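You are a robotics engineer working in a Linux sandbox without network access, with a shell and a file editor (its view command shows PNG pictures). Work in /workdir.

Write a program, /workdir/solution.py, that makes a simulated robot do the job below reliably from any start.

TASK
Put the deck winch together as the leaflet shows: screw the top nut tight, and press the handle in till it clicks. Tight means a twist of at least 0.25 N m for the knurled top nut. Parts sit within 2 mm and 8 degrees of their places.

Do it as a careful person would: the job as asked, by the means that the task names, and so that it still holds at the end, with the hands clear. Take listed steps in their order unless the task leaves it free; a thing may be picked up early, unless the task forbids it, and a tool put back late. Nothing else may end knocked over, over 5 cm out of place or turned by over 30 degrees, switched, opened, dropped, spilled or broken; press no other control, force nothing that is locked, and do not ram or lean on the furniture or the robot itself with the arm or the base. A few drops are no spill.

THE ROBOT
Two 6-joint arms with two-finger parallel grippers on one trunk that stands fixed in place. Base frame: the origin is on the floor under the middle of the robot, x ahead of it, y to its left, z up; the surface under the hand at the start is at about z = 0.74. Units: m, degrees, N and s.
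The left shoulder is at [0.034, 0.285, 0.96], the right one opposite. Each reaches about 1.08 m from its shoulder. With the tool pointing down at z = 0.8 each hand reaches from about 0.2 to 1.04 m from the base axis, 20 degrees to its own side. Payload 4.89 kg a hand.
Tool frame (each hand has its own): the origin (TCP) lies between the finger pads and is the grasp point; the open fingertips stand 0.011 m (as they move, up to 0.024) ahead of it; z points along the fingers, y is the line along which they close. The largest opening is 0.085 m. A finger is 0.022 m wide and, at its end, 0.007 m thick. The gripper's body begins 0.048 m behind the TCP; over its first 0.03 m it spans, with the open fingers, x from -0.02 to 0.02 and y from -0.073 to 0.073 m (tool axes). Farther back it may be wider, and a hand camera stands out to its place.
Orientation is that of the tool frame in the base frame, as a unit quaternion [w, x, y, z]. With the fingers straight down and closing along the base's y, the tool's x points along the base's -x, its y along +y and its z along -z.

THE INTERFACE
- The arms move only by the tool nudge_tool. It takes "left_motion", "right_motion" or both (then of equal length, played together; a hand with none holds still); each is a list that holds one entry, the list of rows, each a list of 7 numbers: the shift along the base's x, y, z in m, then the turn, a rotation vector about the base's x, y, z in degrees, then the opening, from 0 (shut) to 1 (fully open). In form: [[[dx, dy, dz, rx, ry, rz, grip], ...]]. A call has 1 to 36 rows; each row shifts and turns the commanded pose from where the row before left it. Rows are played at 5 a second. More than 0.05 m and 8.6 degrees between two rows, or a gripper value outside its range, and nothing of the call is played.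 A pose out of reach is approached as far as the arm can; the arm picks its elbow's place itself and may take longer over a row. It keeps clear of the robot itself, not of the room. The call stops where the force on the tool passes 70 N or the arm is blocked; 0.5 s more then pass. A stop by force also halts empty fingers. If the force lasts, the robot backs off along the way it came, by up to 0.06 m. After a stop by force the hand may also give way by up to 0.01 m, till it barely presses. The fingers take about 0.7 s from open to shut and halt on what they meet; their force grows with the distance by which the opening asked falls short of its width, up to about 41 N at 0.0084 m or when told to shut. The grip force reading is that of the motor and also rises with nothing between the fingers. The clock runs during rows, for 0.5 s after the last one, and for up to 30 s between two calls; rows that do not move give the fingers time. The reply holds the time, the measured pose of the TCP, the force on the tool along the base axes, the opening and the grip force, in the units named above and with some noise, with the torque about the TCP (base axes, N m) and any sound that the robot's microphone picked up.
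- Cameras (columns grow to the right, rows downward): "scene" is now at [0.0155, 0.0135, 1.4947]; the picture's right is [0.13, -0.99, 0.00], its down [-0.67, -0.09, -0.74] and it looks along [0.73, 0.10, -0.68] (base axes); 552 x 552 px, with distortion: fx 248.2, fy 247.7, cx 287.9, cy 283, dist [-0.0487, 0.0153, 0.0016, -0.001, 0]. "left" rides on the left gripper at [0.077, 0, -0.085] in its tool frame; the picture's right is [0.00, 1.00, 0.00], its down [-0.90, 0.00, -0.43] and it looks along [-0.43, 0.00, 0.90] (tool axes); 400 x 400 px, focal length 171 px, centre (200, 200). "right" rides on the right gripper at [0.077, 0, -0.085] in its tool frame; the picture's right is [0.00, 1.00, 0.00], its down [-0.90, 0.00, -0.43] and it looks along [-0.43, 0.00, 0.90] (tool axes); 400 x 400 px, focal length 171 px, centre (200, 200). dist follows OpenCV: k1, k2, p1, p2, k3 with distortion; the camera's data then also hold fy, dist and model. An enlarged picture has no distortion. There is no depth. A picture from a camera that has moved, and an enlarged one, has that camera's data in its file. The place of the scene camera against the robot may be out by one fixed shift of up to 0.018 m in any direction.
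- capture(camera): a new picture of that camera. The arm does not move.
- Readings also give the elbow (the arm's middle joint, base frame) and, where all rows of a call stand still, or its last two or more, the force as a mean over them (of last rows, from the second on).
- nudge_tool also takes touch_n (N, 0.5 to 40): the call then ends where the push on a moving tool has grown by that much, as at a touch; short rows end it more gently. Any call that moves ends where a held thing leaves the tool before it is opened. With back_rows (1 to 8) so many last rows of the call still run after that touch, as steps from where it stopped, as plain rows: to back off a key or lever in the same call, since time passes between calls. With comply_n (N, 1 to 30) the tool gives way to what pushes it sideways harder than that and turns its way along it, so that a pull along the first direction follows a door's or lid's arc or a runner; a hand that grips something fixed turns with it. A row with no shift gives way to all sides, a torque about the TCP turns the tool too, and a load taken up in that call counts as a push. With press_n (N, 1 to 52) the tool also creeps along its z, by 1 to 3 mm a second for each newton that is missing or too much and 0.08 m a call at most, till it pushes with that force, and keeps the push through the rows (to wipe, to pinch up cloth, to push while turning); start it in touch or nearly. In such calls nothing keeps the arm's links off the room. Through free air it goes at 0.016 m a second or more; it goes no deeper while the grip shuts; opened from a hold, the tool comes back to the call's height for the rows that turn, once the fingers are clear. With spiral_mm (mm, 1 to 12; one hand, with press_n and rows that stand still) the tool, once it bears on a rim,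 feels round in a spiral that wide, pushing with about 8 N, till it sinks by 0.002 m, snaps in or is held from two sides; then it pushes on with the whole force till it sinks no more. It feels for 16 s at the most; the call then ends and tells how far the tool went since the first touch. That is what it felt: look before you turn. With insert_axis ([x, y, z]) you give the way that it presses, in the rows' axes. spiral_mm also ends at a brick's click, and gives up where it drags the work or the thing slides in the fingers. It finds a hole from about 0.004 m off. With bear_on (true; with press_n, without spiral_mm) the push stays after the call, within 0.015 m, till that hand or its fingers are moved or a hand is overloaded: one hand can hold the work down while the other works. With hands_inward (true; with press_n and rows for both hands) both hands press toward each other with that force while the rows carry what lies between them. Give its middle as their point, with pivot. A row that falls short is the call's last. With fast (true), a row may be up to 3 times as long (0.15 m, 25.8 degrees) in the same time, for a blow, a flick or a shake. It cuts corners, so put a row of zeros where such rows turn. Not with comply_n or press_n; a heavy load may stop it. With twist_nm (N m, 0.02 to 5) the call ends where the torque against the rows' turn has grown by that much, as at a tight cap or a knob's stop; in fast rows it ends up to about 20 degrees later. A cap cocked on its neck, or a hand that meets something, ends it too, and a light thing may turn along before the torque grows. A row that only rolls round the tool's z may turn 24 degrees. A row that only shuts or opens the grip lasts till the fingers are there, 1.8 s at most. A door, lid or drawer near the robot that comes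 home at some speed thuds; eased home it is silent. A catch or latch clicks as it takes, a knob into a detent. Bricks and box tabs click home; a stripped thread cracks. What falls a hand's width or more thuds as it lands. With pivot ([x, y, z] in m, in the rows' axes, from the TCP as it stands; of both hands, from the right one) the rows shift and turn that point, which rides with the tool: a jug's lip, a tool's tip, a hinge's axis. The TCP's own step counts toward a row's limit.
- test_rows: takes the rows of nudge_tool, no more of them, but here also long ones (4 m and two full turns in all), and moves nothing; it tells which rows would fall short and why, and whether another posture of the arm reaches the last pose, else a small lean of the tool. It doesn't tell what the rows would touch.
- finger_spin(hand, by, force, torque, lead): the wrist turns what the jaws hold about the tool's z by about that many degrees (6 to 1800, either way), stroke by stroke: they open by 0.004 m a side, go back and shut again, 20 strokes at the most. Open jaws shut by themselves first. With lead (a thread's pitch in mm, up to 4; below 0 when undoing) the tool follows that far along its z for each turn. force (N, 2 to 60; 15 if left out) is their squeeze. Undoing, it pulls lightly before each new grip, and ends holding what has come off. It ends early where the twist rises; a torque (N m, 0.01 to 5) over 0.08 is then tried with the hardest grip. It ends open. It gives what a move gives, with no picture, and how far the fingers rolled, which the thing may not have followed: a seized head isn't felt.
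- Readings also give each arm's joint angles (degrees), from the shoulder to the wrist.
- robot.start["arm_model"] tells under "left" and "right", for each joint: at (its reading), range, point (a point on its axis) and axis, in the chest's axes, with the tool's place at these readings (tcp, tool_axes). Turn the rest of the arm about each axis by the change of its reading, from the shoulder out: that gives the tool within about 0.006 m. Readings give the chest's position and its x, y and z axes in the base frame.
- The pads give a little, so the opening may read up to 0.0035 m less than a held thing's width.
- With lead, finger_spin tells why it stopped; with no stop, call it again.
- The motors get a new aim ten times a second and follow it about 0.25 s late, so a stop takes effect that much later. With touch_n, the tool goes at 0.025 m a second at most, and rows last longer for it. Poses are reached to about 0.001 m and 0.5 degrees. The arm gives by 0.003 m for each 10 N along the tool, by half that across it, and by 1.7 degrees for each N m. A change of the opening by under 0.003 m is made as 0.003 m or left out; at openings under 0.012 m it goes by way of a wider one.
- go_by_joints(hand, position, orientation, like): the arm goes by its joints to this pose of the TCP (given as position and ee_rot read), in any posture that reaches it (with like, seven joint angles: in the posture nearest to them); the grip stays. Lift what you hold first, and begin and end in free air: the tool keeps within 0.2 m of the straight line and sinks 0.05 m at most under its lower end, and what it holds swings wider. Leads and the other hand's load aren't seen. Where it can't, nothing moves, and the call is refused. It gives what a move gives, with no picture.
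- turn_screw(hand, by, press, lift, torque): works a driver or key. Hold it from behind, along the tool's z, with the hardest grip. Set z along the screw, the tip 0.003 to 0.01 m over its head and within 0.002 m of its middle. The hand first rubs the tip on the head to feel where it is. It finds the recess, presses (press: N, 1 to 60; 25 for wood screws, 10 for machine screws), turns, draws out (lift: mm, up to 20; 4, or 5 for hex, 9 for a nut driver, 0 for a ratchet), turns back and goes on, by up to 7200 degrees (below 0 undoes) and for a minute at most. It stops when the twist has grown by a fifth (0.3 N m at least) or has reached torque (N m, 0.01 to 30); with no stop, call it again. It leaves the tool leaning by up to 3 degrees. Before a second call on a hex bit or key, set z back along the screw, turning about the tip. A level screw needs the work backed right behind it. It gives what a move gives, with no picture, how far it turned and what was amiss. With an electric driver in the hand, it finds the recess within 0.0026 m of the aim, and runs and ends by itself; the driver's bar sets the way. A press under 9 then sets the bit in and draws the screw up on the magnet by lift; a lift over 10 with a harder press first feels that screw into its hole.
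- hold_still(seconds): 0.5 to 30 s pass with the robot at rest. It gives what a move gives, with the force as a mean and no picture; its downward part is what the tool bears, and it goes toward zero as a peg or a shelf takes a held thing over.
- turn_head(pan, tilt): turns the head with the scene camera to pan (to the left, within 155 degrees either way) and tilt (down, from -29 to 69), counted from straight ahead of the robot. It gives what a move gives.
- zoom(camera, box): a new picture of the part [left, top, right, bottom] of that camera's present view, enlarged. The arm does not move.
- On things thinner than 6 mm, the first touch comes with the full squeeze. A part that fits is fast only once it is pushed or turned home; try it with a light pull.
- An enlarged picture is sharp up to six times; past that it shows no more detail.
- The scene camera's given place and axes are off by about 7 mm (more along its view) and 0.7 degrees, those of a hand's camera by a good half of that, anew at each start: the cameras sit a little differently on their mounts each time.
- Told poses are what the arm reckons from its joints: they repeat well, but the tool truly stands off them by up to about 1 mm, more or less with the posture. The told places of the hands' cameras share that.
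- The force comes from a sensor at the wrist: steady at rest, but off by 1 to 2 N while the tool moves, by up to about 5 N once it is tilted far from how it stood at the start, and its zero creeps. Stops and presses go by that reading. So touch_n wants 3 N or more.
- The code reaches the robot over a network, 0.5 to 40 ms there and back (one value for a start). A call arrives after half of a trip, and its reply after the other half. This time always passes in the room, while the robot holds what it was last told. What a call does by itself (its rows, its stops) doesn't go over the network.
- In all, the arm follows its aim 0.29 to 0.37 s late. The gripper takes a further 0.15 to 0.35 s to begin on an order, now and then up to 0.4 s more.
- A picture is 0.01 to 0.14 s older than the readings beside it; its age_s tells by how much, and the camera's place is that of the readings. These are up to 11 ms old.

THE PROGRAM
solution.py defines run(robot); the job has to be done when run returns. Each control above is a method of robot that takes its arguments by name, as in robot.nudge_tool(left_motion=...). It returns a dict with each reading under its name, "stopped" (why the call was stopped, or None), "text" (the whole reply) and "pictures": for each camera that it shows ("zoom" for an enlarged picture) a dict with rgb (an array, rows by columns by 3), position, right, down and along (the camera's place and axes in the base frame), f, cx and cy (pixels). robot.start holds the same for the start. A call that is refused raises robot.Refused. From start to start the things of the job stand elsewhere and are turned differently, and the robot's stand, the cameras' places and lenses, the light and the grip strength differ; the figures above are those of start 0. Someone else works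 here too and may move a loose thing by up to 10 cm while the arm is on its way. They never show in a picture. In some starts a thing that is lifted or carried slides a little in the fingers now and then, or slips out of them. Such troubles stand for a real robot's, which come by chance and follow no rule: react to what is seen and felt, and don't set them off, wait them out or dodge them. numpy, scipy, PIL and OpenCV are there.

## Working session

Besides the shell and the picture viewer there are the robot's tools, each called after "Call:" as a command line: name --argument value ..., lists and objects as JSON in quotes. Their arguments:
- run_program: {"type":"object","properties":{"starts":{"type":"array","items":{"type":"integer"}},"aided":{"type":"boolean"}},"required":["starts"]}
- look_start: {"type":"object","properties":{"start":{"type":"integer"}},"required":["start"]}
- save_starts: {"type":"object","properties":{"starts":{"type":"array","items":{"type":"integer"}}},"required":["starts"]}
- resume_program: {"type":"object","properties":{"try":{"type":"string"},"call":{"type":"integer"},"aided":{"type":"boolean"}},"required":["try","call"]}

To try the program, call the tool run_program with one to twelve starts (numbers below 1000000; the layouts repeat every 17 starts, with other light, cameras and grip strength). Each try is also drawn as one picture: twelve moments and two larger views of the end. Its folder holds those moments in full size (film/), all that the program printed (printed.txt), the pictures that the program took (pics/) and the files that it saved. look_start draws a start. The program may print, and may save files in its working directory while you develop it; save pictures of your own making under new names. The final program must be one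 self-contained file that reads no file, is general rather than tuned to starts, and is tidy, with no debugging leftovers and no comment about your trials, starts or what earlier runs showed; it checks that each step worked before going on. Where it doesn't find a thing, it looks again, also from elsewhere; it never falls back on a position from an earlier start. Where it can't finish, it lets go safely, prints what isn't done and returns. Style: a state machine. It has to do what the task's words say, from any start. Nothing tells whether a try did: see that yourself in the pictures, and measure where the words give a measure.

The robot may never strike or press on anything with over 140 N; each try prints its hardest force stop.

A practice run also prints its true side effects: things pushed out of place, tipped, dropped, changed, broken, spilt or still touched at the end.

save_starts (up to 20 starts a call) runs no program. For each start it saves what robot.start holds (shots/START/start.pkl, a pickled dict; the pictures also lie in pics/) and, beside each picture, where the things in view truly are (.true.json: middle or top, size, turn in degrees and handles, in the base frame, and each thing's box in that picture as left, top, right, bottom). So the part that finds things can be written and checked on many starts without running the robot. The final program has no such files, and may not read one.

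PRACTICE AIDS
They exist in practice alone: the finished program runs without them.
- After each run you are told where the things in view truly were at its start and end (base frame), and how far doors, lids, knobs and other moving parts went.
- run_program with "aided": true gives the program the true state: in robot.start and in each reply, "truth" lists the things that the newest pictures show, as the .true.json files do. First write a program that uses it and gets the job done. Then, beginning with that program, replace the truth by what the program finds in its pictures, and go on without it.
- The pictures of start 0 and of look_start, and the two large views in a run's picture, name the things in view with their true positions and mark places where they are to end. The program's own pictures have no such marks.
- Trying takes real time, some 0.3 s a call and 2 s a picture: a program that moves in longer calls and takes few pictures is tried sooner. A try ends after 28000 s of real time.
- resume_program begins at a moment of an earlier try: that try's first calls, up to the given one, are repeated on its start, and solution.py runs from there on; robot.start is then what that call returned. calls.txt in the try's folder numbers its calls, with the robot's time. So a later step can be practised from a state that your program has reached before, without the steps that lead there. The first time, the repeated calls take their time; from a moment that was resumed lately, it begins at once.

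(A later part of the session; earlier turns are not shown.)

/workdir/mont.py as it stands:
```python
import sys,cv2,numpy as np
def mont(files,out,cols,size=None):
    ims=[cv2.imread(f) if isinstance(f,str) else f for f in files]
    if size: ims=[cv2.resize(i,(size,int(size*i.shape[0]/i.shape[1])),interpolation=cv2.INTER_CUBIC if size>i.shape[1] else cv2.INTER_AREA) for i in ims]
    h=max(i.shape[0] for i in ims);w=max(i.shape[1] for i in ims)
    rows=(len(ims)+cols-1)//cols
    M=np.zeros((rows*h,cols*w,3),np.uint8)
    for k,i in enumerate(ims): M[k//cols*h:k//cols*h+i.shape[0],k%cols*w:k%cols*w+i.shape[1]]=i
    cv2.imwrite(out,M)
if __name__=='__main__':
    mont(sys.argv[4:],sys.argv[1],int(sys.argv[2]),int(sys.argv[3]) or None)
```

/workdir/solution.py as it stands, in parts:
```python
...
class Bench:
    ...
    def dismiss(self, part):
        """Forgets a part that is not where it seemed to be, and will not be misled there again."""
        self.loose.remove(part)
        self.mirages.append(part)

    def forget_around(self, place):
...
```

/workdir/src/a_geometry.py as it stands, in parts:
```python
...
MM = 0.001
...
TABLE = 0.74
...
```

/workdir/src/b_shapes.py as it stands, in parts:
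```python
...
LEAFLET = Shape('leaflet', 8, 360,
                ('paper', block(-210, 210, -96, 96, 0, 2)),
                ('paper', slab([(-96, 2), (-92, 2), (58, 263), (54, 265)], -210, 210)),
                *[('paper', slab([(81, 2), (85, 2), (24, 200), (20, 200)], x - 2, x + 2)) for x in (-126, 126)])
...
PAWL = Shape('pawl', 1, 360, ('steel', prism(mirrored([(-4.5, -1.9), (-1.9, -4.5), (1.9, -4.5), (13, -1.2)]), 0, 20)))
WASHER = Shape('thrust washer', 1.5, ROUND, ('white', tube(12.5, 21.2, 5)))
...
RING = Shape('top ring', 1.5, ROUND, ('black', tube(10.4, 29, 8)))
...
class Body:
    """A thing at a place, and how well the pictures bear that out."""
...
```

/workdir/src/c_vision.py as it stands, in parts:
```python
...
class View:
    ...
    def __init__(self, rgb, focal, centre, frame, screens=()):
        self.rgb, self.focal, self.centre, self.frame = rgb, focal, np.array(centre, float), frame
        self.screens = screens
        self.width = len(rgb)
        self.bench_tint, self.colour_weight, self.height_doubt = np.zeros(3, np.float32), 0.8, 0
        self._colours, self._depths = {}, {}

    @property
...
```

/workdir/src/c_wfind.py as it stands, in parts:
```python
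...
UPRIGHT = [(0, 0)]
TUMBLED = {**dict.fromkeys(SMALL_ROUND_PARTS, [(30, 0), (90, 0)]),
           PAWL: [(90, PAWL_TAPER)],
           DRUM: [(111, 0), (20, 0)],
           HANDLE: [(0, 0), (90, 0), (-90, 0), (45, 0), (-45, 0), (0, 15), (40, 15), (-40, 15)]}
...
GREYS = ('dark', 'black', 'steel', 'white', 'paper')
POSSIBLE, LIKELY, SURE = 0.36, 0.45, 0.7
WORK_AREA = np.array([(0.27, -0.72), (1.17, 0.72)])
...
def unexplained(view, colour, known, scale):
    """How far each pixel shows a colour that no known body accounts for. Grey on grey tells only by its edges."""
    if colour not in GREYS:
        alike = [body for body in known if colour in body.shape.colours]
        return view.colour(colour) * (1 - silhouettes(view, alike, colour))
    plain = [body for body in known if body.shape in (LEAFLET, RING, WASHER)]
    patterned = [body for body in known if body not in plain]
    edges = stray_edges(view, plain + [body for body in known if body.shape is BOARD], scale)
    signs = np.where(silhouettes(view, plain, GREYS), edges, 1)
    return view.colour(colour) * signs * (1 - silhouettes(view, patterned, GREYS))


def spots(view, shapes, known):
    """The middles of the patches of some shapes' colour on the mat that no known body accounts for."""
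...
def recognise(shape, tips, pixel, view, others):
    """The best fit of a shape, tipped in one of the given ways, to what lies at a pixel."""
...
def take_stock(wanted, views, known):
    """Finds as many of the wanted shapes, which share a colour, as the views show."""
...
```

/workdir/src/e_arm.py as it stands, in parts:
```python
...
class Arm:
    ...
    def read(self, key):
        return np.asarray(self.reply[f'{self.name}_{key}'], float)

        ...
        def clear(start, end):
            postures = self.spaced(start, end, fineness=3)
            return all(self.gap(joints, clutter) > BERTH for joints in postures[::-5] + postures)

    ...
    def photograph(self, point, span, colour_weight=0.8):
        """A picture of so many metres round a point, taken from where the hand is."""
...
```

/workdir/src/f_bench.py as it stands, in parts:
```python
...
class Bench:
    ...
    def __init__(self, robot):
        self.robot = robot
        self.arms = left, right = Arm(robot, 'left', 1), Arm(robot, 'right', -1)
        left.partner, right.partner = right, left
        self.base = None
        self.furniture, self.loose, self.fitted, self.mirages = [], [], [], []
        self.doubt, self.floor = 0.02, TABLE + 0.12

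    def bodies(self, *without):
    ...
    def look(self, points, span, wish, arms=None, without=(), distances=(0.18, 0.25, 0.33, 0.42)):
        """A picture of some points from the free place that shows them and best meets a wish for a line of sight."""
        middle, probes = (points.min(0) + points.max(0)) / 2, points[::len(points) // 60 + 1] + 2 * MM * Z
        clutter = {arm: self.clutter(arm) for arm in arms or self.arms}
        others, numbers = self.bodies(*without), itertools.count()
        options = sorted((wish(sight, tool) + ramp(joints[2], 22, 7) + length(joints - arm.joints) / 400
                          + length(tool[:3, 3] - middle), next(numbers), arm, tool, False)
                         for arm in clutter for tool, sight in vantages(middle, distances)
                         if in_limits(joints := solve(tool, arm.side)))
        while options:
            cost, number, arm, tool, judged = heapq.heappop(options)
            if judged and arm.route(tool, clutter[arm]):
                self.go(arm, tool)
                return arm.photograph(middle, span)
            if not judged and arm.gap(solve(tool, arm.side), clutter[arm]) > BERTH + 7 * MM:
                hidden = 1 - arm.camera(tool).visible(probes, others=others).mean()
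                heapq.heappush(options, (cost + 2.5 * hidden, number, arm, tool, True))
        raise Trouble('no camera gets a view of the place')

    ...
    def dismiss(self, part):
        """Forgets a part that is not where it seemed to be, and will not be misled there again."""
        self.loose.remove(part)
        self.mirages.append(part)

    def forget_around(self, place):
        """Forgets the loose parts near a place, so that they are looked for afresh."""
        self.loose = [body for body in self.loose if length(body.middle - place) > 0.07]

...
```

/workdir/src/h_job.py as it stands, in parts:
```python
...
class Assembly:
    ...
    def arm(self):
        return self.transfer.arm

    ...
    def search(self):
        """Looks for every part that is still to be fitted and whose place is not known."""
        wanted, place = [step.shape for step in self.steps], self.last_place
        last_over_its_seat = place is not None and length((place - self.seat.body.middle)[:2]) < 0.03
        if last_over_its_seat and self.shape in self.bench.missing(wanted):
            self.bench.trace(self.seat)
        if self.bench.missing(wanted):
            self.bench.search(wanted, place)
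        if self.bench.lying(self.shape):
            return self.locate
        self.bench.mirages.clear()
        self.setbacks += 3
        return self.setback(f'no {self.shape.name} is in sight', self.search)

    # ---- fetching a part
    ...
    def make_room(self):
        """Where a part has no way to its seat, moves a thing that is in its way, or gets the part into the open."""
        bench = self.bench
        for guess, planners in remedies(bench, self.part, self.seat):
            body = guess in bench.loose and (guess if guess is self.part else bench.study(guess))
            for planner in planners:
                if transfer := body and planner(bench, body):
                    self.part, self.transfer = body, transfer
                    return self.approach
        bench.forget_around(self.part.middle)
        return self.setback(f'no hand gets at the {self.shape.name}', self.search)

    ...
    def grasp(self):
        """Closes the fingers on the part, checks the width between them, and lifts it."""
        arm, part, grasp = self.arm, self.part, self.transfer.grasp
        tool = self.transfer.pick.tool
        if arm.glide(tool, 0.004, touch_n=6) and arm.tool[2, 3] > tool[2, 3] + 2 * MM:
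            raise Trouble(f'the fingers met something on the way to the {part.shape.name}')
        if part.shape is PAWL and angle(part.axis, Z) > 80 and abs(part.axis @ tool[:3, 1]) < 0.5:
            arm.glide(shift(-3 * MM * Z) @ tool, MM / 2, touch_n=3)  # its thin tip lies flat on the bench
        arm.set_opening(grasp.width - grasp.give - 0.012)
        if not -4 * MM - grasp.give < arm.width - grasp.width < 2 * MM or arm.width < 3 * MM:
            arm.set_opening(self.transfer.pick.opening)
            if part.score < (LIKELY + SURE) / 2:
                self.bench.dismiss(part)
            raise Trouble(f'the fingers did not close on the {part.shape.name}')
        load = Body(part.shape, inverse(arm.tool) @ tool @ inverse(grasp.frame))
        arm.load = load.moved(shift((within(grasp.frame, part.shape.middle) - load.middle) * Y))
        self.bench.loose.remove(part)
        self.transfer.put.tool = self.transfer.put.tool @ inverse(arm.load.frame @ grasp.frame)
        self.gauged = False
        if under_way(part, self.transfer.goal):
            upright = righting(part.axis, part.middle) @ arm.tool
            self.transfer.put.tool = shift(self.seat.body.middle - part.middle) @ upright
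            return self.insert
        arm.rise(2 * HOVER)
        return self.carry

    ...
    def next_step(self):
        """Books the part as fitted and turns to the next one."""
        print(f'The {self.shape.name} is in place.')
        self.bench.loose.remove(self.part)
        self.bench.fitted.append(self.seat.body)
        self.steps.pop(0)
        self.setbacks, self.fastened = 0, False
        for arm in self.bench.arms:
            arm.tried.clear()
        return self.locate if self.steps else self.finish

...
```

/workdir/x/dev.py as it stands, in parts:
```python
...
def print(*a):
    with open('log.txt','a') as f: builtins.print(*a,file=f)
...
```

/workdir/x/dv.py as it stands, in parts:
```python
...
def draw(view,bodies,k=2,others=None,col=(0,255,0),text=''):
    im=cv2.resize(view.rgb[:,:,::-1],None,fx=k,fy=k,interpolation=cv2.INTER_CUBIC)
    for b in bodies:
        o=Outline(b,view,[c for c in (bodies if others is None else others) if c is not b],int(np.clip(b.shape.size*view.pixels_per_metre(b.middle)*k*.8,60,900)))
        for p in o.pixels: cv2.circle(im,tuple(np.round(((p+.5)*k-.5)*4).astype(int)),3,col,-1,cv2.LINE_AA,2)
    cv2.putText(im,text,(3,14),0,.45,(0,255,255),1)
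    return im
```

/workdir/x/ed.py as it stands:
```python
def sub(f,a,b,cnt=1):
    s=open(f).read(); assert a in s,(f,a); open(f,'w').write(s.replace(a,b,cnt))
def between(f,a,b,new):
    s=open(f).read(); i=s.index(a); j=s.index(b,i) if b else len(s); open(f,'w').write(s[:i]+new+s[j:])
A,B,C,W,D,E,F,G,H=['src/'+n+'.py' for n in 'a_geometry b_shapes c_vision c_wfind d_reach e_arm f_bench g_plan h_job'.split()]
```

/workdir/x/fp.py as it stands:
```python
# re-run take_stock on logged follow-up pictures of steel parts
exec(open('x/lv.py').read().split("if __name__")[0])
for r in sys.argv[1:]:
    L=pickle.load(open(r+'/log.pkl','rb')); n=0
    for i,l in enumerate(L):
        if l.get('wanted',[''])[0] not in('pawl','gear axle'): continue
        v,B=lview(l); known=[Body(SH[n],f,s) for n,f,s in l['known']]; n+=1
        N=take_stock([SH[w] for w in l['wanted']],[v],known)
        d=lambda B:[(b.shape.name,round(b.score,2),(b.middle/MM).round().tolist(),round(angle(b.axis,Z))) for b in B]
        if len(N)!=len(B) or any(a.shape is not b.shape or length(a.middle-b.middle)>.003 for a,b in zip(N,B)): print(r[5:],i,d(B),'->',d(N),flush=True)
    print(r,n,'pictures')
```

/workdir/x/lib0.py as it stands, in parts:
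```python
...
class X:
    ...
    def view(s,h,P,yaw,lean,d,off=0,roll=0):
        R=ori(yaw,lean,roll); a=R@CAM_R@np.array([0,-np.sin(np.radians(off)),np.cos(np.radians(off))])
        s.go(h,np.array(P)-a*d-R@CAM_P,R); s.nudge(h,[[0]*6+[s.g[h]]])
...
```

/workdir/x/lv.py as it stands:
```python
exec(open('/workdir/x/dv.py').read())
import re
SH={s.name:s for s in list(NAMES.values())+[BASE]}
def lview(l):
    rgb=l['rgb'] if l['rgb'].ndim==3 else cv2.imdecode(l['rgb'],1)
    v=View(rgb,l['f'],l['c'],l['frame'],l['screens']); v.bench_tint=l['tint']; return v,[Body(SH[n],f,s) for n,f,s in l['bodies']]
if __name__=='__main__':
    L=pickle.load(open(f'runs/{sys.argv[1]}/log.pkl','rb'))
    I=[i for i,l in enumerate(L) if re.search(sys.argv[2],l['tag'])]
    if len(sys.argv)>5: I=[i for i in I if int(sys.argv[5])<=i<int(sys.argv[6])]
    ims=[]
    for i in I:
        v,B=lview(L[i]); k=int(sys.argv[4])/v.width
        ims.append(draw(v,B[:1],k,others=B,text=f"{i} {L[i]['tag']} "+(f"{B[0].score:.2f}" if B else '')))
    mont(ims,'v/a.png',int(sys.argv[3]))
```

View /workdir/v/a.png

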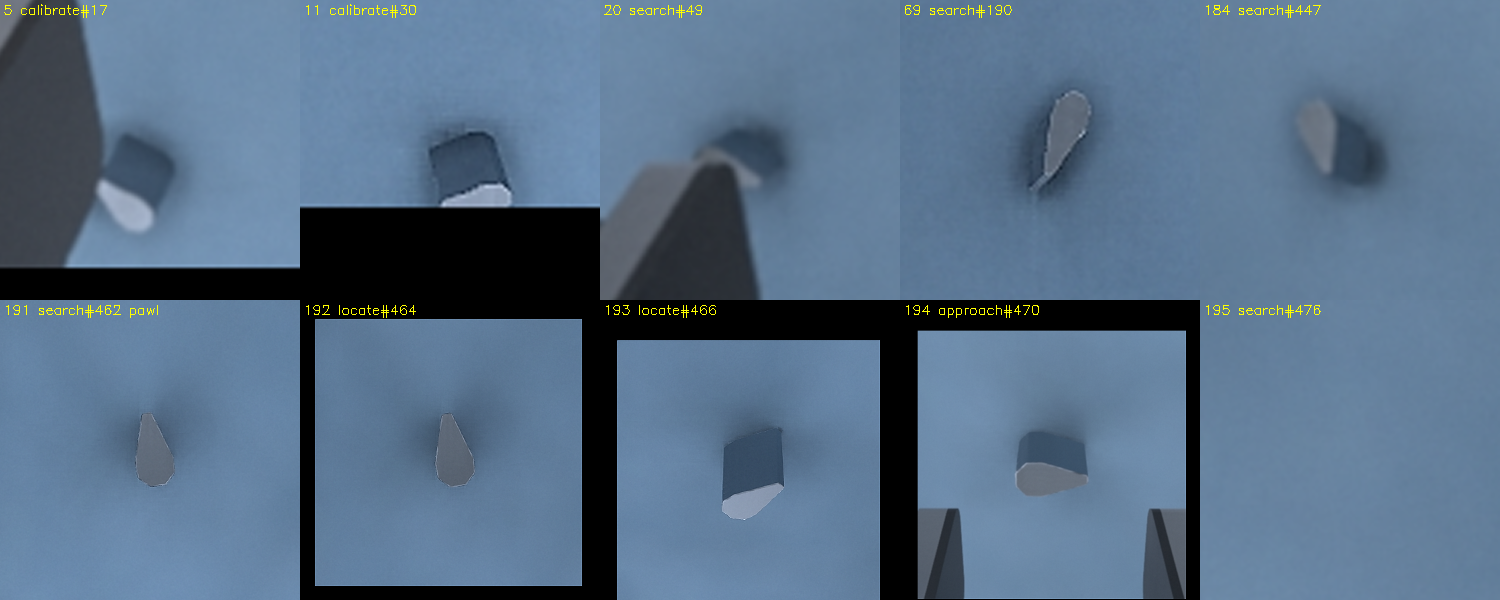

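```bash
cd /workdir && python - <<'E'
exec(open('x/ed.py').read())
sub(C,"""        self.bench_tint, self.colour_weight, self.height_doubt = np.zeros(3, np.float32), 0.8, 0
""","""        self.bench_tint, self.colour_weight, self.height_doubt = np.zeros(3, np.float32), 0.8, 0
        self.thorough = False
""")
sub(W,'''    """How far each pixel shows a colour that no known body accounts for. Grey on grey tells only by its edges."""
''','''    """How far each pixel shows a colour that no known body accounts for.

    Grey on grey tells only by its edges. The shadows on a leaflet's stand mislead, so only a thorough look tries it.
    """
''')
sub(W,"    plain = [body for body in known if body.shape in (LEAFLET, RING, WASHER)]\n",
      "    plain = [body for body in known if body.shape in (RING, WASHER) or body.shape is LEAFLET and view.thorough]\n")
sub(F,"""                return arm.photograph(middle, span)
""","""                view = arm.photograph(middle, span)
                view.thorough = self.thorough
                return view
""")
sub(F,"""        self.doubt, self.floor = 0.02, TABLE + 0.12
""","""        self.doubt, self.floor, self.thorough = 0.02, TABLE + 0.12, False
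""")
sub(H,"""        self.bench.mirages.clear()
        self.setbacks += 3
""","""        self.bench.mirages.clear()
        self.bench.thorough = True
        self.setbacks += 3
""")
sub(H,"""        self.setbacks, self.fastened = 0, False
""","""        self.setbacks, self.fastened, self.bench.thorough = 0, False, False
""")
sub(H,"""        bench.forget_around(self.part.middle)
""","""        if self.part.score < CREDIBLE:
            bench.dismiss(self.part)
        bench.forget_around(self.part.middle)
""")
sub(H,"if part.score < (LIKELY + SURE) / 2:","if part.score < CREDIBLE:")
sub(W,"POSSIBLE, LIKELY, SURE = 0.36, 0.45, 0.7","POSSIBLE, LIKELY, CREDIBLE, SURE = 0.36, 0.45, 0.6, 0.7")
E
sed -n '/^def remedies/,$p' src/g_plan.py; cat build.sh; cat x/dv.py | head -40
```

```text
def remedies(bench, part, seat):
    """What may be moved to clear a part's way to its seat, and by which kinds of plan, the likeliest first."""
    yield cover(bench, part) or intruder(bench, part, seat), (plan_removal, plan_rescue)
    yield part, (plan_removal,)
    yield obstacle(bench, part), (plan_removal,)
    yield part, (plan_rescue,)
    for body in neighbours(bench, part):
        yield body, (plan_removal, plan_rescue)
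#!/bin/bash
# build.sh            -> final solution.py
# build.sh dev [only-list] [run call] -> with logging
cd /workdir; cat src/[a-h]_*.py > solution.py
if [ "$1" = dev ]; then
  cat x/rec.py x/dev.py >> solution.py; echo "ONLY=[$2]" >> solution.py
  if [ -n "$3" ]; then python -c "
import pickle,base64,zlib
R=pickle.load(open('runs/$3/snap.pkl','rb'))[$4]; R['call']=$4
print('RESUME=%r'%base64.b64encode(zlib.compress(pickle.dumps(R))))" >> solution.py; else echo "RESUME=None" >> solution.py; fi
fi
python -c "import solution" && wc -l solution.py
import sys,pickle,glob,time
sys.path[:0]=['.','x']
t0=time.time()
for f in sorted(glob.glob('src/[a-y]_*.py')): exec(compile(open(f).read(),f,'exec'))
from mont import mont
np.set_printoptions(precision=3,suppress=True,linewidth=170)
NAMES={'gear axle':AXLE,'winch gear':GEAR,'winch pawl':PAWL,'thrust washer':WASHER,'roller bearing':BEARING,'bearing spacer':SPACER,'winch drum':DRUM,'top ring':RING,'knurled top nut':NUT,'winch handle':HANDLE,'winch parts board':BOARD,'handle rest':REST,'leaflet':LEAFLET}
def tbody(t):
    s=NAMES[t['name']]; return Body(s,shift(t['centre'])@turn(t['yaw']*Z)@shift(-s.middle))
def draw(view,bodies,k=2,others=None,col=(0,255,0),text=''):
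    im=cv2.resize(view.rgb[:,:,::-1],None,fx=k,fy=k,interpolation=cv2.INTER_CUBIC)
    for b in bodies:
        o=Outline(b,view,[c for c in (bodies if others is None else others) if c is not b],int(np.clip(b.shape.size*view.pixels_per_metre(b.middle)*k*.8,60,900)))
        for p in o.pixels: cv2.circle(im,tuple(np.round(((p+.5)*k-.5)*4).astype(int)),3,col,-1,cv2.LINE_AA,2)
    cv2.putText(im,text,(3,14),0,.45,(0,255,255),1)
    return im
```

```bash
cd /workdir && python - <<'E'
exec(open('x/ed.py').read())
sub(F,"""        self.loose.remove(part)
        self.mirages.append(part)
""","""        self.loose = [body for body in self.loose if body is not part]
        self.mirages.append(part)
""")
E
./build.sh && python x/lint.py; awk 'length>120' solution.py; (time timeout 560 python x/fp.py runs/033_start55) 2>&1 | cut -c1-230 | tail -50
```

```text
2173 solution.py
blank runs 0 trailing 0
033_start55 93 [('pawl', 0.6, [1103.0, 567.0, 759.0], 33)] -> []
033_start55 97 [('pawl', 0.5, [1110.0, 567.0, 750.0], 96)] -> []
033_start55 98 [('pawl', 0.51, [1105.0, 567.0, 749.0], 5)] -> []
033_start55 99 [('pawl', 0.51, [1105.0, 567.0, 749.0], 5)] -> [('pawl', 0.59, [1055.0, 567.0, 754.0], 15)]
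033_start55 103 [('pawl', 0.51, [1102.0, 567.0, 752.0], 0)] -> [('pawl', 0.45, [1068.0, 562.0, 746.0], 93)]
033_start55 104 [('pawl', 0.51, [1102.0, 567.0, 752.0], 0)] -> [('pawl', 0.6, [1055.0, 567.0, 754.0], 15)]
033_start55 106 [('pawl', 0.61, [968.0, 485.0, 752.0], 0)] -> []
033_start55 107 [('pawl', 0.57, [978.0, 480.0, 752.0], 0)] -> []
033_start55 109 [('pawl', 0.56, [968.0, 489.0, 755.0], 21)] -> []
033_start55 113 [('pawl', 0.52, [976.0, 482.0, 752.0], 5)] -> []
033_start55 114 [('pawl', 0.58, [972.0, 485.0, 752.0], 0)] -> []
033_start55 115 [('pawl', 0.77, [1026.0, 488.0, 752.0], 0)] -> []
033_start55 122 [('pawl', 0.53, [965.0, 485.0, 752.0], 0)] -> []
033_start55 123 [('pawl', 0.69, [1032.0, 488.0, 752.0], 0)] -> []
033_start55 124 [('pawl', 0.52, [973.0, 481.0, 757.0], 0)] -> []
033_start55 125 [('pawl', 0.52, [973.0, 481.0, 757.0], 0)] -> []
033_start55 132 [('pawl', 0.55, [971.0, 482.0, 752.0], 0)] -> []
033_start55 133 [('pawl', 0.57, [975.0, 485.0, 752.0], 0)] -> []
033_start55 134 [('pawl', 0.71, [1075.0, 489.0, 752.0], 0)] -> []
033_start55 138 [('pawl', 0.54, [997.0, 481.0, 752.0], 0)] -> [('pawl', 0.51, [955.0, 538.0, 746.0], 85)]
033_start55 139 [('pawl', 0.54, [997.0, 481.0, 752.0], 0)] -> []
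033_start55 140 [('pawl', 0.54, [997.0, 481.0, 752.0], 0)] -> []
033_start55 141 [('pawl', 0.61, [987.0, 490.0, 754.0], 8)] -> []
033_start55 142 [('pawl', 0.48, [954.0, 482.0, 798.0], 10)] -> []
033_start55 143 [('pawl', 0.48, [954.0, 482.0, 798.0], 10)] -> []
033_start55 147 [('pawl', 0.55, [971.0, 482.0, 752.0], 0)] -> []
033_start55 148 [('pawl', 0.55, [967.0, 482.0, 754.0], 1)] -> []
033_start55 149 [('pawl', 0.71, [1071.0, 492.0, 753.0], 157)] -> []
033_start55 150 [('pawl', 0.56, [972.0, 485.0, 752.0], 0)] -> []
033_start55 151 [('pawl', 0.54, [971.0, 485.0, 752.0], 0)] -> []
033_start55 152 [('pawl', 0.57, [962.0, 481.0, 757.0], 126)] -> []
033_start55 155 [('pawl', 0.7, [971.0, 485.0, 752.0], 0)] -> []
033_start55 156 [('pawl', 0.7, [1058.0, 489.0, 752.0], 0)] -> []
033_start55 160 [('pawl', 0.54, [986.0, 481.0, 752.0], 0)] -> []
033_start55 161 [('pawl', 0.61, [1033.0, 489.0, 752.0], 0)] -> []
033_start55 162 [('pawl', 0.54, [966.0, 480.0, 754.0], 87)] -> []
033_start55 163 [('pawl', 0.54, [966.0, 480.0, 754.0], 87)] -> []
033_start55 167 [('pawl', 0.6, [970.0, 485.0, 752.0], 0)] -> []
033_start55 168 [('pawl', 0.61, [974.0, 482.0, 760.0], 11)] -> [('pawl', 0.51, [955.0, 537.0, 746.0], 85)]
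033_start55 172 [('pawl', 0.58, [970.0, 485.0, 752.0], 0)] -> []
033_start55 173 [('pawl', 0.49, [999.0, 342.0, 751.0], 90)] -> []
033_start55 174 [('pawl', 0.56, [984.0, 483.0, 752.0], 0)] -> []
033_start55 175 [('pawl', 0.56, [984.0, 483.0, 752.0], 0)] -> []
033_start55 176 [('pawl', 0.56, [984.0, 483.0, 752.0], 0)] -> []
033_start55 178 [('pawl', 0.66, [1055.0, 489.0, 752.0], 0)] -> []
runs/033_start55 66 pictures

real	1m2.363s
user	1m2.268s
sys	0m0.260s
```

```bash
cd /workdir && cat > x/ld.py <<'E'
# leads for a pawl on all sweep pictures of a run, with all else known
exec(open('x/lv.py').read().split("if __name__")[0])
for r in sys.argv[1:]:
    L=pickle.load(open(r+'/log.pkl','rb')); K=[l for l in L if l['tag'].startswith('locate') and 'known' in l]
    if not K: continue
    known=[Body(SH[n],f,s) for n,f,s in K[0]['known']]; out=[]
    for i,l in enumerate(L):
        if not l['tag'].startswith('search') or 'wanted' in l or l['bodies'] or (i>26 and len(sys.argv)>2): continue
        v,_=lview(l)
        for p in spots(v,[PAWL],known):
            for tips,lim in ((UPRIGHT,.38),(TUMBLED[PAWL],.3)):
                b=recognise(PAWL,tips,p,v,known)
                if b.score>lim: out.append((i,round(b.score,2),(b.middle/MM).round().tolist()))
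    print(r,out,flush=True)
E
time python x/ld.py runs/033_start55; python - <<'E'
exec(open('x/lv.py').read().split("if __name__")[0])
L=pickle.load(open('runs/033_start55/log.pkl','rb')); ims=[]
for i in 99,104,138,168:
    l=L[i]; v,B=lview(l); known=[Body(SH[n],f,s) for n,f,s in l['known']]
    N=take_stock([PAWL],[v],known); im=draw(v,N+[b for b in known if b.shape is LEAFLET],400/v.width,text=str(i))
    for p in spots(v,[PAWL],known): cv2.circle(im,tuple(np.int32(p*400/v.width)),7,(0,0,255),1)
    ims.append(im)
mont(ims,'v/a.png',4)
E
```

```text
runs/033_start55 [(23, 0.4, [911.0, -222.0, 765.0]), (23, 0.4, [932.0, -223.0, 773.0]), (23, 0.34, [926.0, -219.0, 767.0]), (59, 0.76, [654.0, 22.0, 750.0]), (59, 0.62, [636.0, 18.0, 743.0]), (59, 0.76, [654.0, 22.0, 750.0]), (59, 0.76, [654.0, 22.0, 750.0]), (69, 0.76, [654.0, 22.0, 750.0]), (69, 0.76, [654.0, 22.0, 750.0]), (69, 0.76, [654.0, 22.0, 750.0]), (69, 0.31, [652.0, 16.0, 739.0]), (154, 0.31, [847.0, 318.0, 743.0]), (184, 0.7, [653.0, 22.0, 750.0]), (184, 0.7, [653.0, 22.0, 750.0]), (184, 0.7, [653.0, 22.0, 750.0]), (187, 0.39, [911.0, -222.0, 765.0]), (195, 0.76, [751.0, -20.0, 750.0]), (195, 0.73, [756.0, -21.0, 753.0]), (195, 0.76, [751.0, -20.0, 750.0]), (195, 0.73, [756.0, -21.0, 753.0]), (195, 0.76, [751.0, -20.0, 750.0]), (195, 0.74, [756.0, -21.0, 753.0]), (195, 0.75, [754.0, -19.0, 764.0]), (195, 0.73, [756.0, -21.0, 755.0]), (195, 0.76, [751.0, -20.0, 750.0]), (195, 0.73, [756.0, -21.0, 753.0])]
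real	0m37.731s
user	0m37.661s
sys	0m0.192s
```

View /workdir/v/a.png

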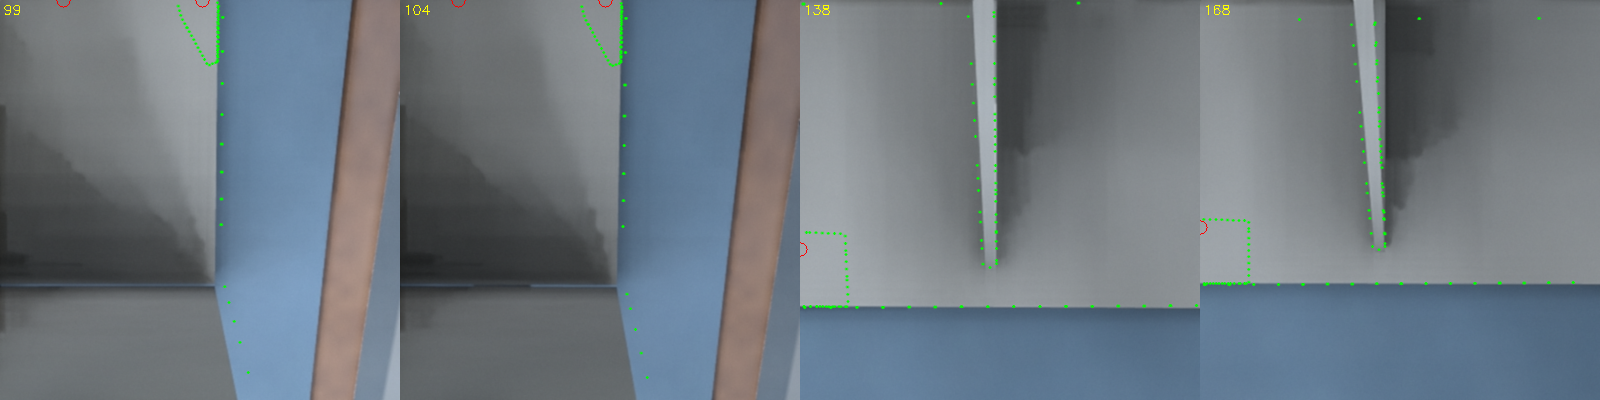

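```bash
cd /workdir && ./build.sh && python x/lint.py && awk 'length>120' solution.py | wc -l && cp solution.py keep/v034.py && tail -5 solution.py
```

```text
2173 solution.py
blank runs 0 trailing 0
0
                print(f'The {arm.name} arm stays where it is: {trouble}.')


def run(robot):
    Assembly(robot).run()
```

Call:
run_program --starts '[157,142,143,144,145,146,147]'

```text
start 157: the program ran to its end; ended at 1280 s after 445 calls; force stops 0; side effects: none; picture: runs/034_start157/film.png
truly, at the start (base frame, m): gear axle middle [0.881, 0.324, 0.754], turned 147.0 degrees; winch gear middle [0.681, 0.133, 0.747], turned 78.0 degrees; winch pawl middle [0.653, 0.022, 0.75], turned 69.0 degrees; roller bearing middle [0.748, -0.084, 0.751], turned -160.0 degrees; gear axle middle [0.61, 0.187, 0.754], turned -148.0 degrees; winch gear middle [0.623, 0.248, 0.747], turned -79.0 degrees; winch pawl middle [0.657, -0.23, 0.75], turned 39.0 degrees; roller bearing middle [1.037, 0.032, 0.751], turned -71.0 degrees; thrust washer middle [0.908, 0.267, 0.763], turned -90.0 degrees; bearing spacer middle [0.804, -0.331, 0.746], turned -100.0 degrees; winch drum middle [0.808, -0.22, 0.784], turned -93.0 degrees; top ring middle [0.905, 0.175, 0.765], turned -90.0 degrees; knurled top nut middle [0.809, 0.081, 0.757], turned -60.0 degrees; winch handle middle [0.925, -0.312, 0.797], turned -90.0 degrees
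truly, at the end (base frame, m): winch gear middle [0.84, -0.032, 0.781], turned 111.0 degrees; winch pawl middle [0.873, -0.004, 0.774], turned -90.0 degrees; roller bearing middle [0.84, 0.0, 0.806], turned -153.0 degrees; winch gear middle [0.84, 0.032, 0.781], turned -159.0 degrees; winch pawl middle [0.807, 0.004, 0.774], turned 89.0 degrees; roller bearing middle [0.84, 0.0, 0.84], turned -69.0 degrees; thrust washer middle [0.84, 0.0, 0.792], turned -132.0 degrees; bearing spacer middle [0.84, 0.0, 0.823], turned -63.0 degrees; winch drum middle [0.84, -0.001, 0.809], turned -74.0 degrees; top ring middle [0.84, 0.0, 0.857], turned -104.0 degrees; knurled top nut middle [0.84, 0.0, 0.867], turned 24.0 degrees; winch handle middle [0.84, -0.077, 0.908], turned -90.0 degrees
truly, parts that move: anchor down button slides from 0 (shut) to 3 (open) mm: -0 at the start, -0 to -0 on the way, -0 at the end
The gear axle is in place.
The gear axle is in place.
The gear is in place.
The gear is in place.
The pawl is in place.
The pawl is in place.
The thrust washer is in place.
The roller bearing is in place.
The bearing spacer is in place.
The roller bearing is in place.
Setback: the drum is not where it was seen.
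The drum is in place.
The top ring is in place.
The top nut is in place.
The handle is in place.
The winch is together, its nut is tight and its handle has clicked in.

start 142: the program ran to its end; ended at 1220 s after 424 calls; force stops 0; side effects: none; picture: runs/034_start142/film.png
truly, at the start (base frame, m): gear axle middle [0.751, 0.148, 0.754], turned -2.0 degrees; winch gear middle [0.883, 0.43, 0.747], turned -72.0 degrees; roller bearing middle [0.9, -0.07, 0.751], turned 84.0 degrees; winch gear middle [0.771, 0.5, 0.747], turned 1.0 degrees; winch pawl middle [0.76, -0.345, 0.75], turned -99.0 degrees; roller bearing middle [0.681, 0.053, 0.751], turned -16.0 degrees; thrust washer middle [0.881, 0.321, 0.763], turned -94.0 degrees; bearing spacer middle [0.993, 0.07, 0.746], turned -36.0 degrees; winch drum middle [0.747, -0.211, 0.784], turned 56.0 degrees; top ring middle [0.872, 0.229, 0.765], turned -94.0 degrees; knurled top nut middle [0.71, -0.01, 0.746], turned 176.0 degrees; winch handle middle [0.88, -0.291, 0.797], turned -93.0 degrees; handle rest middle [0.881, -0.289, 0.754], turned -93.0 degrees; winch parts board middle [0.83, 0.272, 0.753], turned -94.0 degrees
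truly, at the end (base frame, m): winch gear middle [0.84, 0.018, 0.781], turned -8.0 degrees; roller bearing middle [0.84, 0.05, 0.84], turned 98.0 degrees; winch gear middle [0.841, 0.082, 0.781], turned -99.0 degrees; roller bearing middle [0.84, 0.05, 0.806], turned -6.0 degrees; thrust washer middle [0.84, 0.05, 0.792], turned -143.0 degrees; bearing spacer middle [0.84, 0.05, 0.823], turned -26.0 degrees; winch drum middle [0.84, 0.05, 0.809], turned 82.0 degrees; top ring middle [0.84, 0.05, 0.857], turned -106.0 degrees; knurled top nut middle [0.84, 0.05, 0.867], turned -141.0 degrees; winch handle middle [0.84, -0.027, 0.908], turned -90.0 degrees; anchor down button middle [0.58, -0.696, 0.778], slid to -0.0 (shut 0.0, open 0.003)
truly, parts that move: anchor down button slides from 0 (shut) to 3 (open) mm: -0 at the start, -0 to -0 on the way, -0 at the end
The gear axle is in place.
The gear axle is in place.
The gear is in place.
The gear is in place.
The pawl is in place.
The pawl is in place.
The thrust washer is in place.
The roller bearing is in place.
The bearing spacer is in place.
The roller bearing is in place.
The drum is in place.
The top ring is in place.
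The top nut is in place.
The handle is in place.
The winch is together, its nut is tight and its handle has clicked in.

start 143: the program ran to its end; ended at 1137 s after 402 calls; force stops 0; side effects: none; picture: runs/034_start143/film.png
truly, at the start (base frame, m): winch gear middle [0.715, 0.279, 0.747], turned -116.0 degrees; winch pawl middle [0.575, -0.137, 0.75], turned -11.0 degrees; roller bearing middle [0.884, -0.051, 0.751], turned 178.0 degrees; gear axle middle [0.574, -0.091, 0.754], turned -74.0 degrees; winch gear middle [0.958, -0.116, 0.747], turned 14.0 degrees; winch pawl middle [0.612, -0.128, 0.75], turned 111.0 degrees; roller bearing middle [0.698, -0.29, 0.751], turned 131.0 degrees; thrust washer middle [0.799, 0.145, 0.763], turned -90.0 degrees; bearing spacer middle [0.617, -0.219, 0.746], turned 176.0 degrees; winch drum middle [0.629, -0.391, 0.784], turned -91.0 degrees; top ring middle [0.796, 0.053, 0.765], turned -90.0 degrees; knurled top nut middle [0.564, 0.047, 0.746], turned 16.0 degrees; winch handle middle [0.806, -0.404, 0.789], turned -80.0 degrees; winch parts board middle [0.751, 0.093, 0.753], turned -90.0 degrees; handle rest middle [0.808, -0.433, 0.754], turned -85.0 degrees
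truly, at the end (base frame, m): winch gear middle [0.74, -0.068, 0.781], turned 175.0 degrees; winch pawl middle [0.707, -0.096, 0.774], turned 90.0 degrees; gear axle middle [0.74, -0.068, 0.778], turned -118.0 degrees; winch pawl middle [0.773, -0.104, 0.774], turned -89.0 degrees; roller bearing middle [0.74, -0.1, 0.806], turned 152.0 degrees; thrust washer middle [0.74, -0.1, 0.792], turned -120.0 degrees; bearing spacer middle [0.74, -0.1, 0.823], turned -166.0 degrees; winch drum middle [0.74, -0.1, 0.809], turned -69.0 degrees; top ring middle [0.74, -0.1, 0.857], turned -104.0 degrees; knurled top nut middle [0.74, -0.1, 0.867], turned 53.0 degrees; winch handle middle [0.741, -0.177, 0.908], turned -89.0 degrees
truly, parts that move: anchor down button slides from 0 (shut) to 3 (open) mm: -0 at the start, -0 to -0 on the way, -0 at the end
The gear axle is in place.
The gear axle is in place.
The gear is in place.
The gear is in place.
The pawl is in place.
The pawl is in place.
The thrust washer is in place.
The roller bearing is in place.
The bearing spacer is in place.
Setback: the roller bearing is not where it was seen.
The roller bearing is in place.
The drum is in place.
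The top ring is in place.
The top nut is in place.
The handle is in place.
The winch is together, its nut is tight and its handle has clicked in.

start 144: the program ran to its end; ended at 1121 s after 408 calls; force stops 0; side effects: none; picture: runs/034_start144/film.png
truly, at the start (base frame, m): winch gear middle [0.446, 0.303, 0.747], turned 56.0 degrees; winch pawl middle [0.653, 0.44, 0.75], turned -121.0 degrees; roller bearing middle [0.558, 0.016, 0.751], turned 119.0 degrees; gear axle middle [0.58, 0.094, 0.754], turned 146.0 degrees; winch gear middle [0.478, 0.178, 0.747], turned -123.0 degrees; winch pawl middle [0.85, 0.131, 0.75], turned -150.0 degrees; roller bearing middle [0.595, -0.141, 0.751], turned -170.0 degrees; thrust washer middle [0.752, 0.312, 0.763], turned -92.0 degrees; bearing spacer middle [0.699, -0.082, 0.746], turned 120.0 degrees; winch drum middle [0.632, -0.292, 0.784], turned -111.0 degrees; top ring middle [0.745, 0.221, 0.765], turned -92.0 degrees; knurled top nut middle [0.821, 0.059, 0.746], turned 83.0 degrees; winch handle middle [0.765, -0.411, 0.798], turned -91.0 degrees; winch parts board middle [0.702, 0.262, 0.753], turned -92.0 degrees; handle rest middle [0.752, -0.309, 0.754], turned -90.0 degrees; leaflet middle [0.938, -0.211, 0.873], turned -86.0 degrees
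truly, at the end (base frame, m): winch gear middle [0.691, 0.082, 0.781], turned -9.0 degrees; winch pawl middle [0.657, 0.054, 0.774], turned 90.0 degrees; roller bearing middle [0.69, 0.05, 0.84], turned 135.0 degrees; gear axle middle [0.69, 0.018, 0.778], turned -168.0 degrees; winch gear middle [0.69, 0.018, 0.781], turned -99.0 degrees; roller bearing middle [0.69, 0.05, 0.806], turned -153.0 degrees; thrust washer middle [0.69, 0.05, 0.792], turned -138.0 degrees; bearing spacer middle [0.69, 0.05, 0.823], turned 140.0 degrees; winch drum middle [0.69, 0.05, 0.809], turned -79.0 degrees; top ring middle [0.69, 0.05, 0.857], turned -102.0 degrees; knurled top nut middle [0.69, 0.05, 0.867], turned 127.0 degrees; winch handle middle [0.69, -0.027, 0.908], turned -90.0 degrees; anchor down button middle [0.43, -0.696, 0.778], slid to -0.0 (shut 0.0, open 0.003)
truly, parts that move: anchor down button slides from 0 (shut) to 3 (open) mm: -0 at the start, -0 to -0 on the way, -0 at the end
The gear axle is in place.
The gear axle is in place.
The gear is in place.
The gear is in place.
The pawl is in place.
The pawl is in place.
The thrust washer is in place.
The roller bearing is in place.
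The bearing spacer is in place.
The roller bearing is in place.
The drum is in place.
The top ring is in place.
The top nut is in place.
The handle is in place.
The winch is together, its nut is tight and its handle has clicked in.

start 145: the program ran to its end; ended at 1209 s after 423 calls; force stops 0; side effects: none; picture: runs/034_start145/film.png
truly, at the start (base frame, m): gear axle middle [0.529, 0.197, 0.754], turned -149.0 degrees; winch gear middle [0.72, 0.385, 0.747], turned 160.0 degrees; roller bearing middle [1.004, -0.061, 0.751], turned 79.0 degrees; winch gear middle [0.804, 0.374, 0.747], turned 67.0 degrees; winch pawl middle [0.642, 0.054, 0.75], turned -148.0 degrees; roller bearing middle [0.686, -0.209, 0.751], turned -90.0 degrees; thrust washer middle [0.828, 0.262, 0.763], turned -89.0 degrees; bearing spacer middle [0.736, -0.152, 0.746], turned -173.0 degrees; winch drum middle [0.733, -0.459, 0.784], turned -97.0 degrees; top ring middle [0.827, 0.17, 0.765], turned -89.0 degrees; knurled top nut middle [0.65, 0.101, 0.746], turned -84.0 degrees; winch handle middle [0.857, -0.329, 0.797], turned -86.0 degrees
truly, at the end (base frame, m): winch gear middle [0.79, -0.018, 0.781], turned 81.0 degrees; winch gear middle [0.79, -0.081, 0.781], turned 142.0 degrees; winch pawl middle [0.823, -0.054, 0.774], turned -89.0 degrees; roller bearing middle [0.79, -0.05, 0.806], turned -76.0 degrees; thrust washer middle [0.79, -0.05, 0.792], turned -125.0 degrees; bearing spacer middle [0.79, -0.05, 0.823], turned -126.0 degrees; winch drum middle [0.791, -0.05, 0.809], turned -72.0 degrees; top ring middle [0.79, -0.05, 0.857], turned -118.0 degrees; knurled top nut middle [0.79, -0.05, 0.867], turned -61.0 degrees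; winch handle middle [0.79, -0.127, 0.908], turned -90.0 degrees
truly, parts that move: anchor down button slides from 0 (shut) to 3 (open) mm: -0 at the start, -0 to -0 on the way, -0 at the end
The gear axle is in place.
The gear axle is in place.
The gear is in place.
The gear is in place.
The pawl is in place.
The pawl is in place.
The thrust washer is in place.
The roller bearing is in place.
The bearing spacer is in place.
The roller bearing is in place.
The drum is in place.
The top ring is in place.
The top nut is in place.
The handle is in place.
The winch is together, its nut is tight and its handle has clicked in.

start 146: the program ran to its end; ended at 1460 s after 500 calls; force stops 0; side effects: none; picture: runs/034_start146/film.png
truly, at the start (base frame, m): gear axle middle [0.679, 0.006, 0.754], turned -124.0 degrees; winch gear middle [0.556, 0.154, 0.747], turned -17.0 degrees; winch pawl middle [0.972, 0.072, 0.75], turned 110.0 degrees; roller bearing middle [0.787, -0.173, 0.751], turned -152.0 degrees; winch gear middle [0.693, 0.409, 0.747], turned 114.0 degrees; roller bearing middle [0.933, -0.137, 0.751], turned 13.0 degrees; thrust washer middle [0.851, 0.241, 0.763], turned -98.0 degrees; bearing spacer middle [0.691, -0.109, 0.746], turned 104.0 degrees; winch drum middle [0.571, -0.309, 0.784], turned 92.0 degrees; top ring middle [0.835, 0.151, 0.765], turned -98.0 degrees; knurled top nut middle [0.721, -0.101, 0.76], turned -128.0 degrees; winch handle middle [0.62, -0.127, 0.755], turned 73.0 degrees; winch parts board middle [0.796, 0.197, 0.753], turned -98.0 degrees; handle rest middle [0.875, -0.36, 0.754], turned -90.0 degrees
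truly, at the end (base frame, m): gear axle middle [0.79, -0.018, 0.778], turned -172.0 degrees; winch gear middle [0.79, -0.018, 0.781], turned -69.0 degrees; roller bearing middle [0.79, -0.05, 0.84], turned -150.0 degrees; winch gear middle [0.79, -0.082, 0.781], turned 172.0 degrees; thrust washer middle [0.79, -0.05, 0.792], turned -147.0 degrees; bearing spacer middle [0.79, -0.05, 0.823], turned 93.0 degrees; winch drum middle [0.791, -0.051, 0.809], turned 105.0 degrees; top ring middle [0.79, -0.051, 0.857], turned -116.0 degrees; knurled top nut middle [0.79, -0.05, 0.867], turned -121.0 degrees; winch handle middle [0.788, -0.127, 0.908], turned -91.0 degrees
truly, parts that move: anchor down button slides from 0 (shut) to 3 (open) mm: -0 at the start, -0 to -0 on the way, -0 at the end
The gear axle is in place.
The gear axle is in place.
The gear is in place.
The gear is in place.
The pawl is in place.
The pawl is in place.
The thrust washer is in place.
Setback: the fingers did not close on the roller bearing.
Setback: the roller bearing is not where it was seen.
The roller bearing is in place.
The bearing spacer is in place.
The roller bearing is in place.
The drum is in place.
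The top ring is in place.
The top nut is in place.
The handle is in place.
The winch is together, its nut is tight and its handle has clicked in.

start 147: the program ran to its end; ended at 1302 s after 435 calls; force stops 0; side effects: none; picture: runs/034_start147/film.png
truly, at the start (base frame, m): gear axle middle [0.747, 0.296, 0.754], turned -11.0 degrees; winch gear middle [0.638, 0.029, 0.747], turned -119.0 degrees; roller bearing middle [0.992, -0.056, 0.751], turned -144.0 degrees; winch gear middle [0.798, 0.337, 0.747], turned 178.0 degrees; roller bearing middle [0.875, -0.172, 0.751], turned -9.0 degrees; thrust washer middle [0.842, 0.221, 0.763], turned -91.0 degrees; bearing spacer middle [0.958, 0.026, 0.746], turned -180.0 degrees; winch drum middle [0.761, -0.459, 0.784], turned 175.0 degrees; top ring middle [0.838, 0.129, 0.765], turned -91.0 degrees; knurled top nut middle [0.55, 0.167, 0.746], turned 176.0 degrees; winch handle middle [0.726, -0.155, 0.755], turned 141.0 degrees; winch parts board middle [0.793, 0.17, 0.753], turned -91.0 degrees
truly, at the end (base frame, m): winch gear middle [0.79, -0.018, 0.781], turned -159.0 degrees; winch gear middle [0.79, -0.082, 0.781], turned -99.0 degrees; roller bearing middle [0.79, -0.05, 0.84], turned 2.0 degrees; thrust washer middle [0.79, -0.05, 0.792], turned -127.0 degrees; winch drum middle [0.791, -0.051, 0.809], turned -153.0 degrees; top ring middle [0.79, -0.049, 0.857], turned -104.0 degrees; knurled top nut middle [0.79, -0.05, 0.867], turned -152.0 degrees; winch handle middle [0.789, -0.127, 0.908], turned -91.0 degrees
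truly, parts that move: anchor down button slides from 0 (shut) to 3 (open) mm: -0 at the start, -0 to -0 on the way, -0 at the end
The gear axle is in place.
The gear axle is in place.
The gear is in place.
The gear is in place.
The pawl is in place.
The pawl is in place.
The thrust washer is in place.
The roller bearing is in place.
The bearing spacer is in place.
The roller bearing is in place.
The drum is in place.
The top ring is in place.
The top nut is in place.
The handle is in place.
The winch is together, its nut is tight and its handle has clicked in.
```

```bash
cd /workdir; cmp solution.py keep/v034.py; cat x/ok.py; ls runs/034_start142; for s in 157 142 143 144 145 146 147; do echo == $s; grep -n -i -E "finger_spin|snap|click|thud|crack" runs/034_start$s/calls.txt | cut -c1-260; done
```

```text
# summary of a run's logs: python x/ok.py 025
import sys,glob,re
for d in sorted(glob.glob(f'runs/{sys.argv[1]}_*')):
    try: t=open(d+'/log.txt').read()
    except OSError: t=open(d+'/printed.txt').read()
    S=re.findall(r'Setback: (?:the )?(.*)\.',t)
    print(d[9:],'OK' if 'winch is together' in t else 'FAIL',len(S),'; '.join(s.replace(' out of the hand','').replace('does not show in its seat','unseen')[:50] for s in S[:8]))
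calls.txt
film
film.png
pics
printed.txt
solution.py
== 157
395:395 1106.5 s finger_spin
396:396 1136.0 s finger_spin
== 142
373:373 1046.1 s finger_spin
374:374 1075.3 s finger_spin
== 143
353:353 974.6 s finger_spin
354:354 1002.9 s finger_spin
== 144
361:361 981.4 s finger_spin
362:362 1010.9 s finger_spin
== 145
376:376 1065.6 s finger_spin
377:377 1096.2 s finger_spin
== 146
425:425 1224.7 s finger_spin
426:426 1253.7 s finger_spin
== 147
357:357 1036.4 s finger_spin
358:358 1066.7 s finger_spin
```

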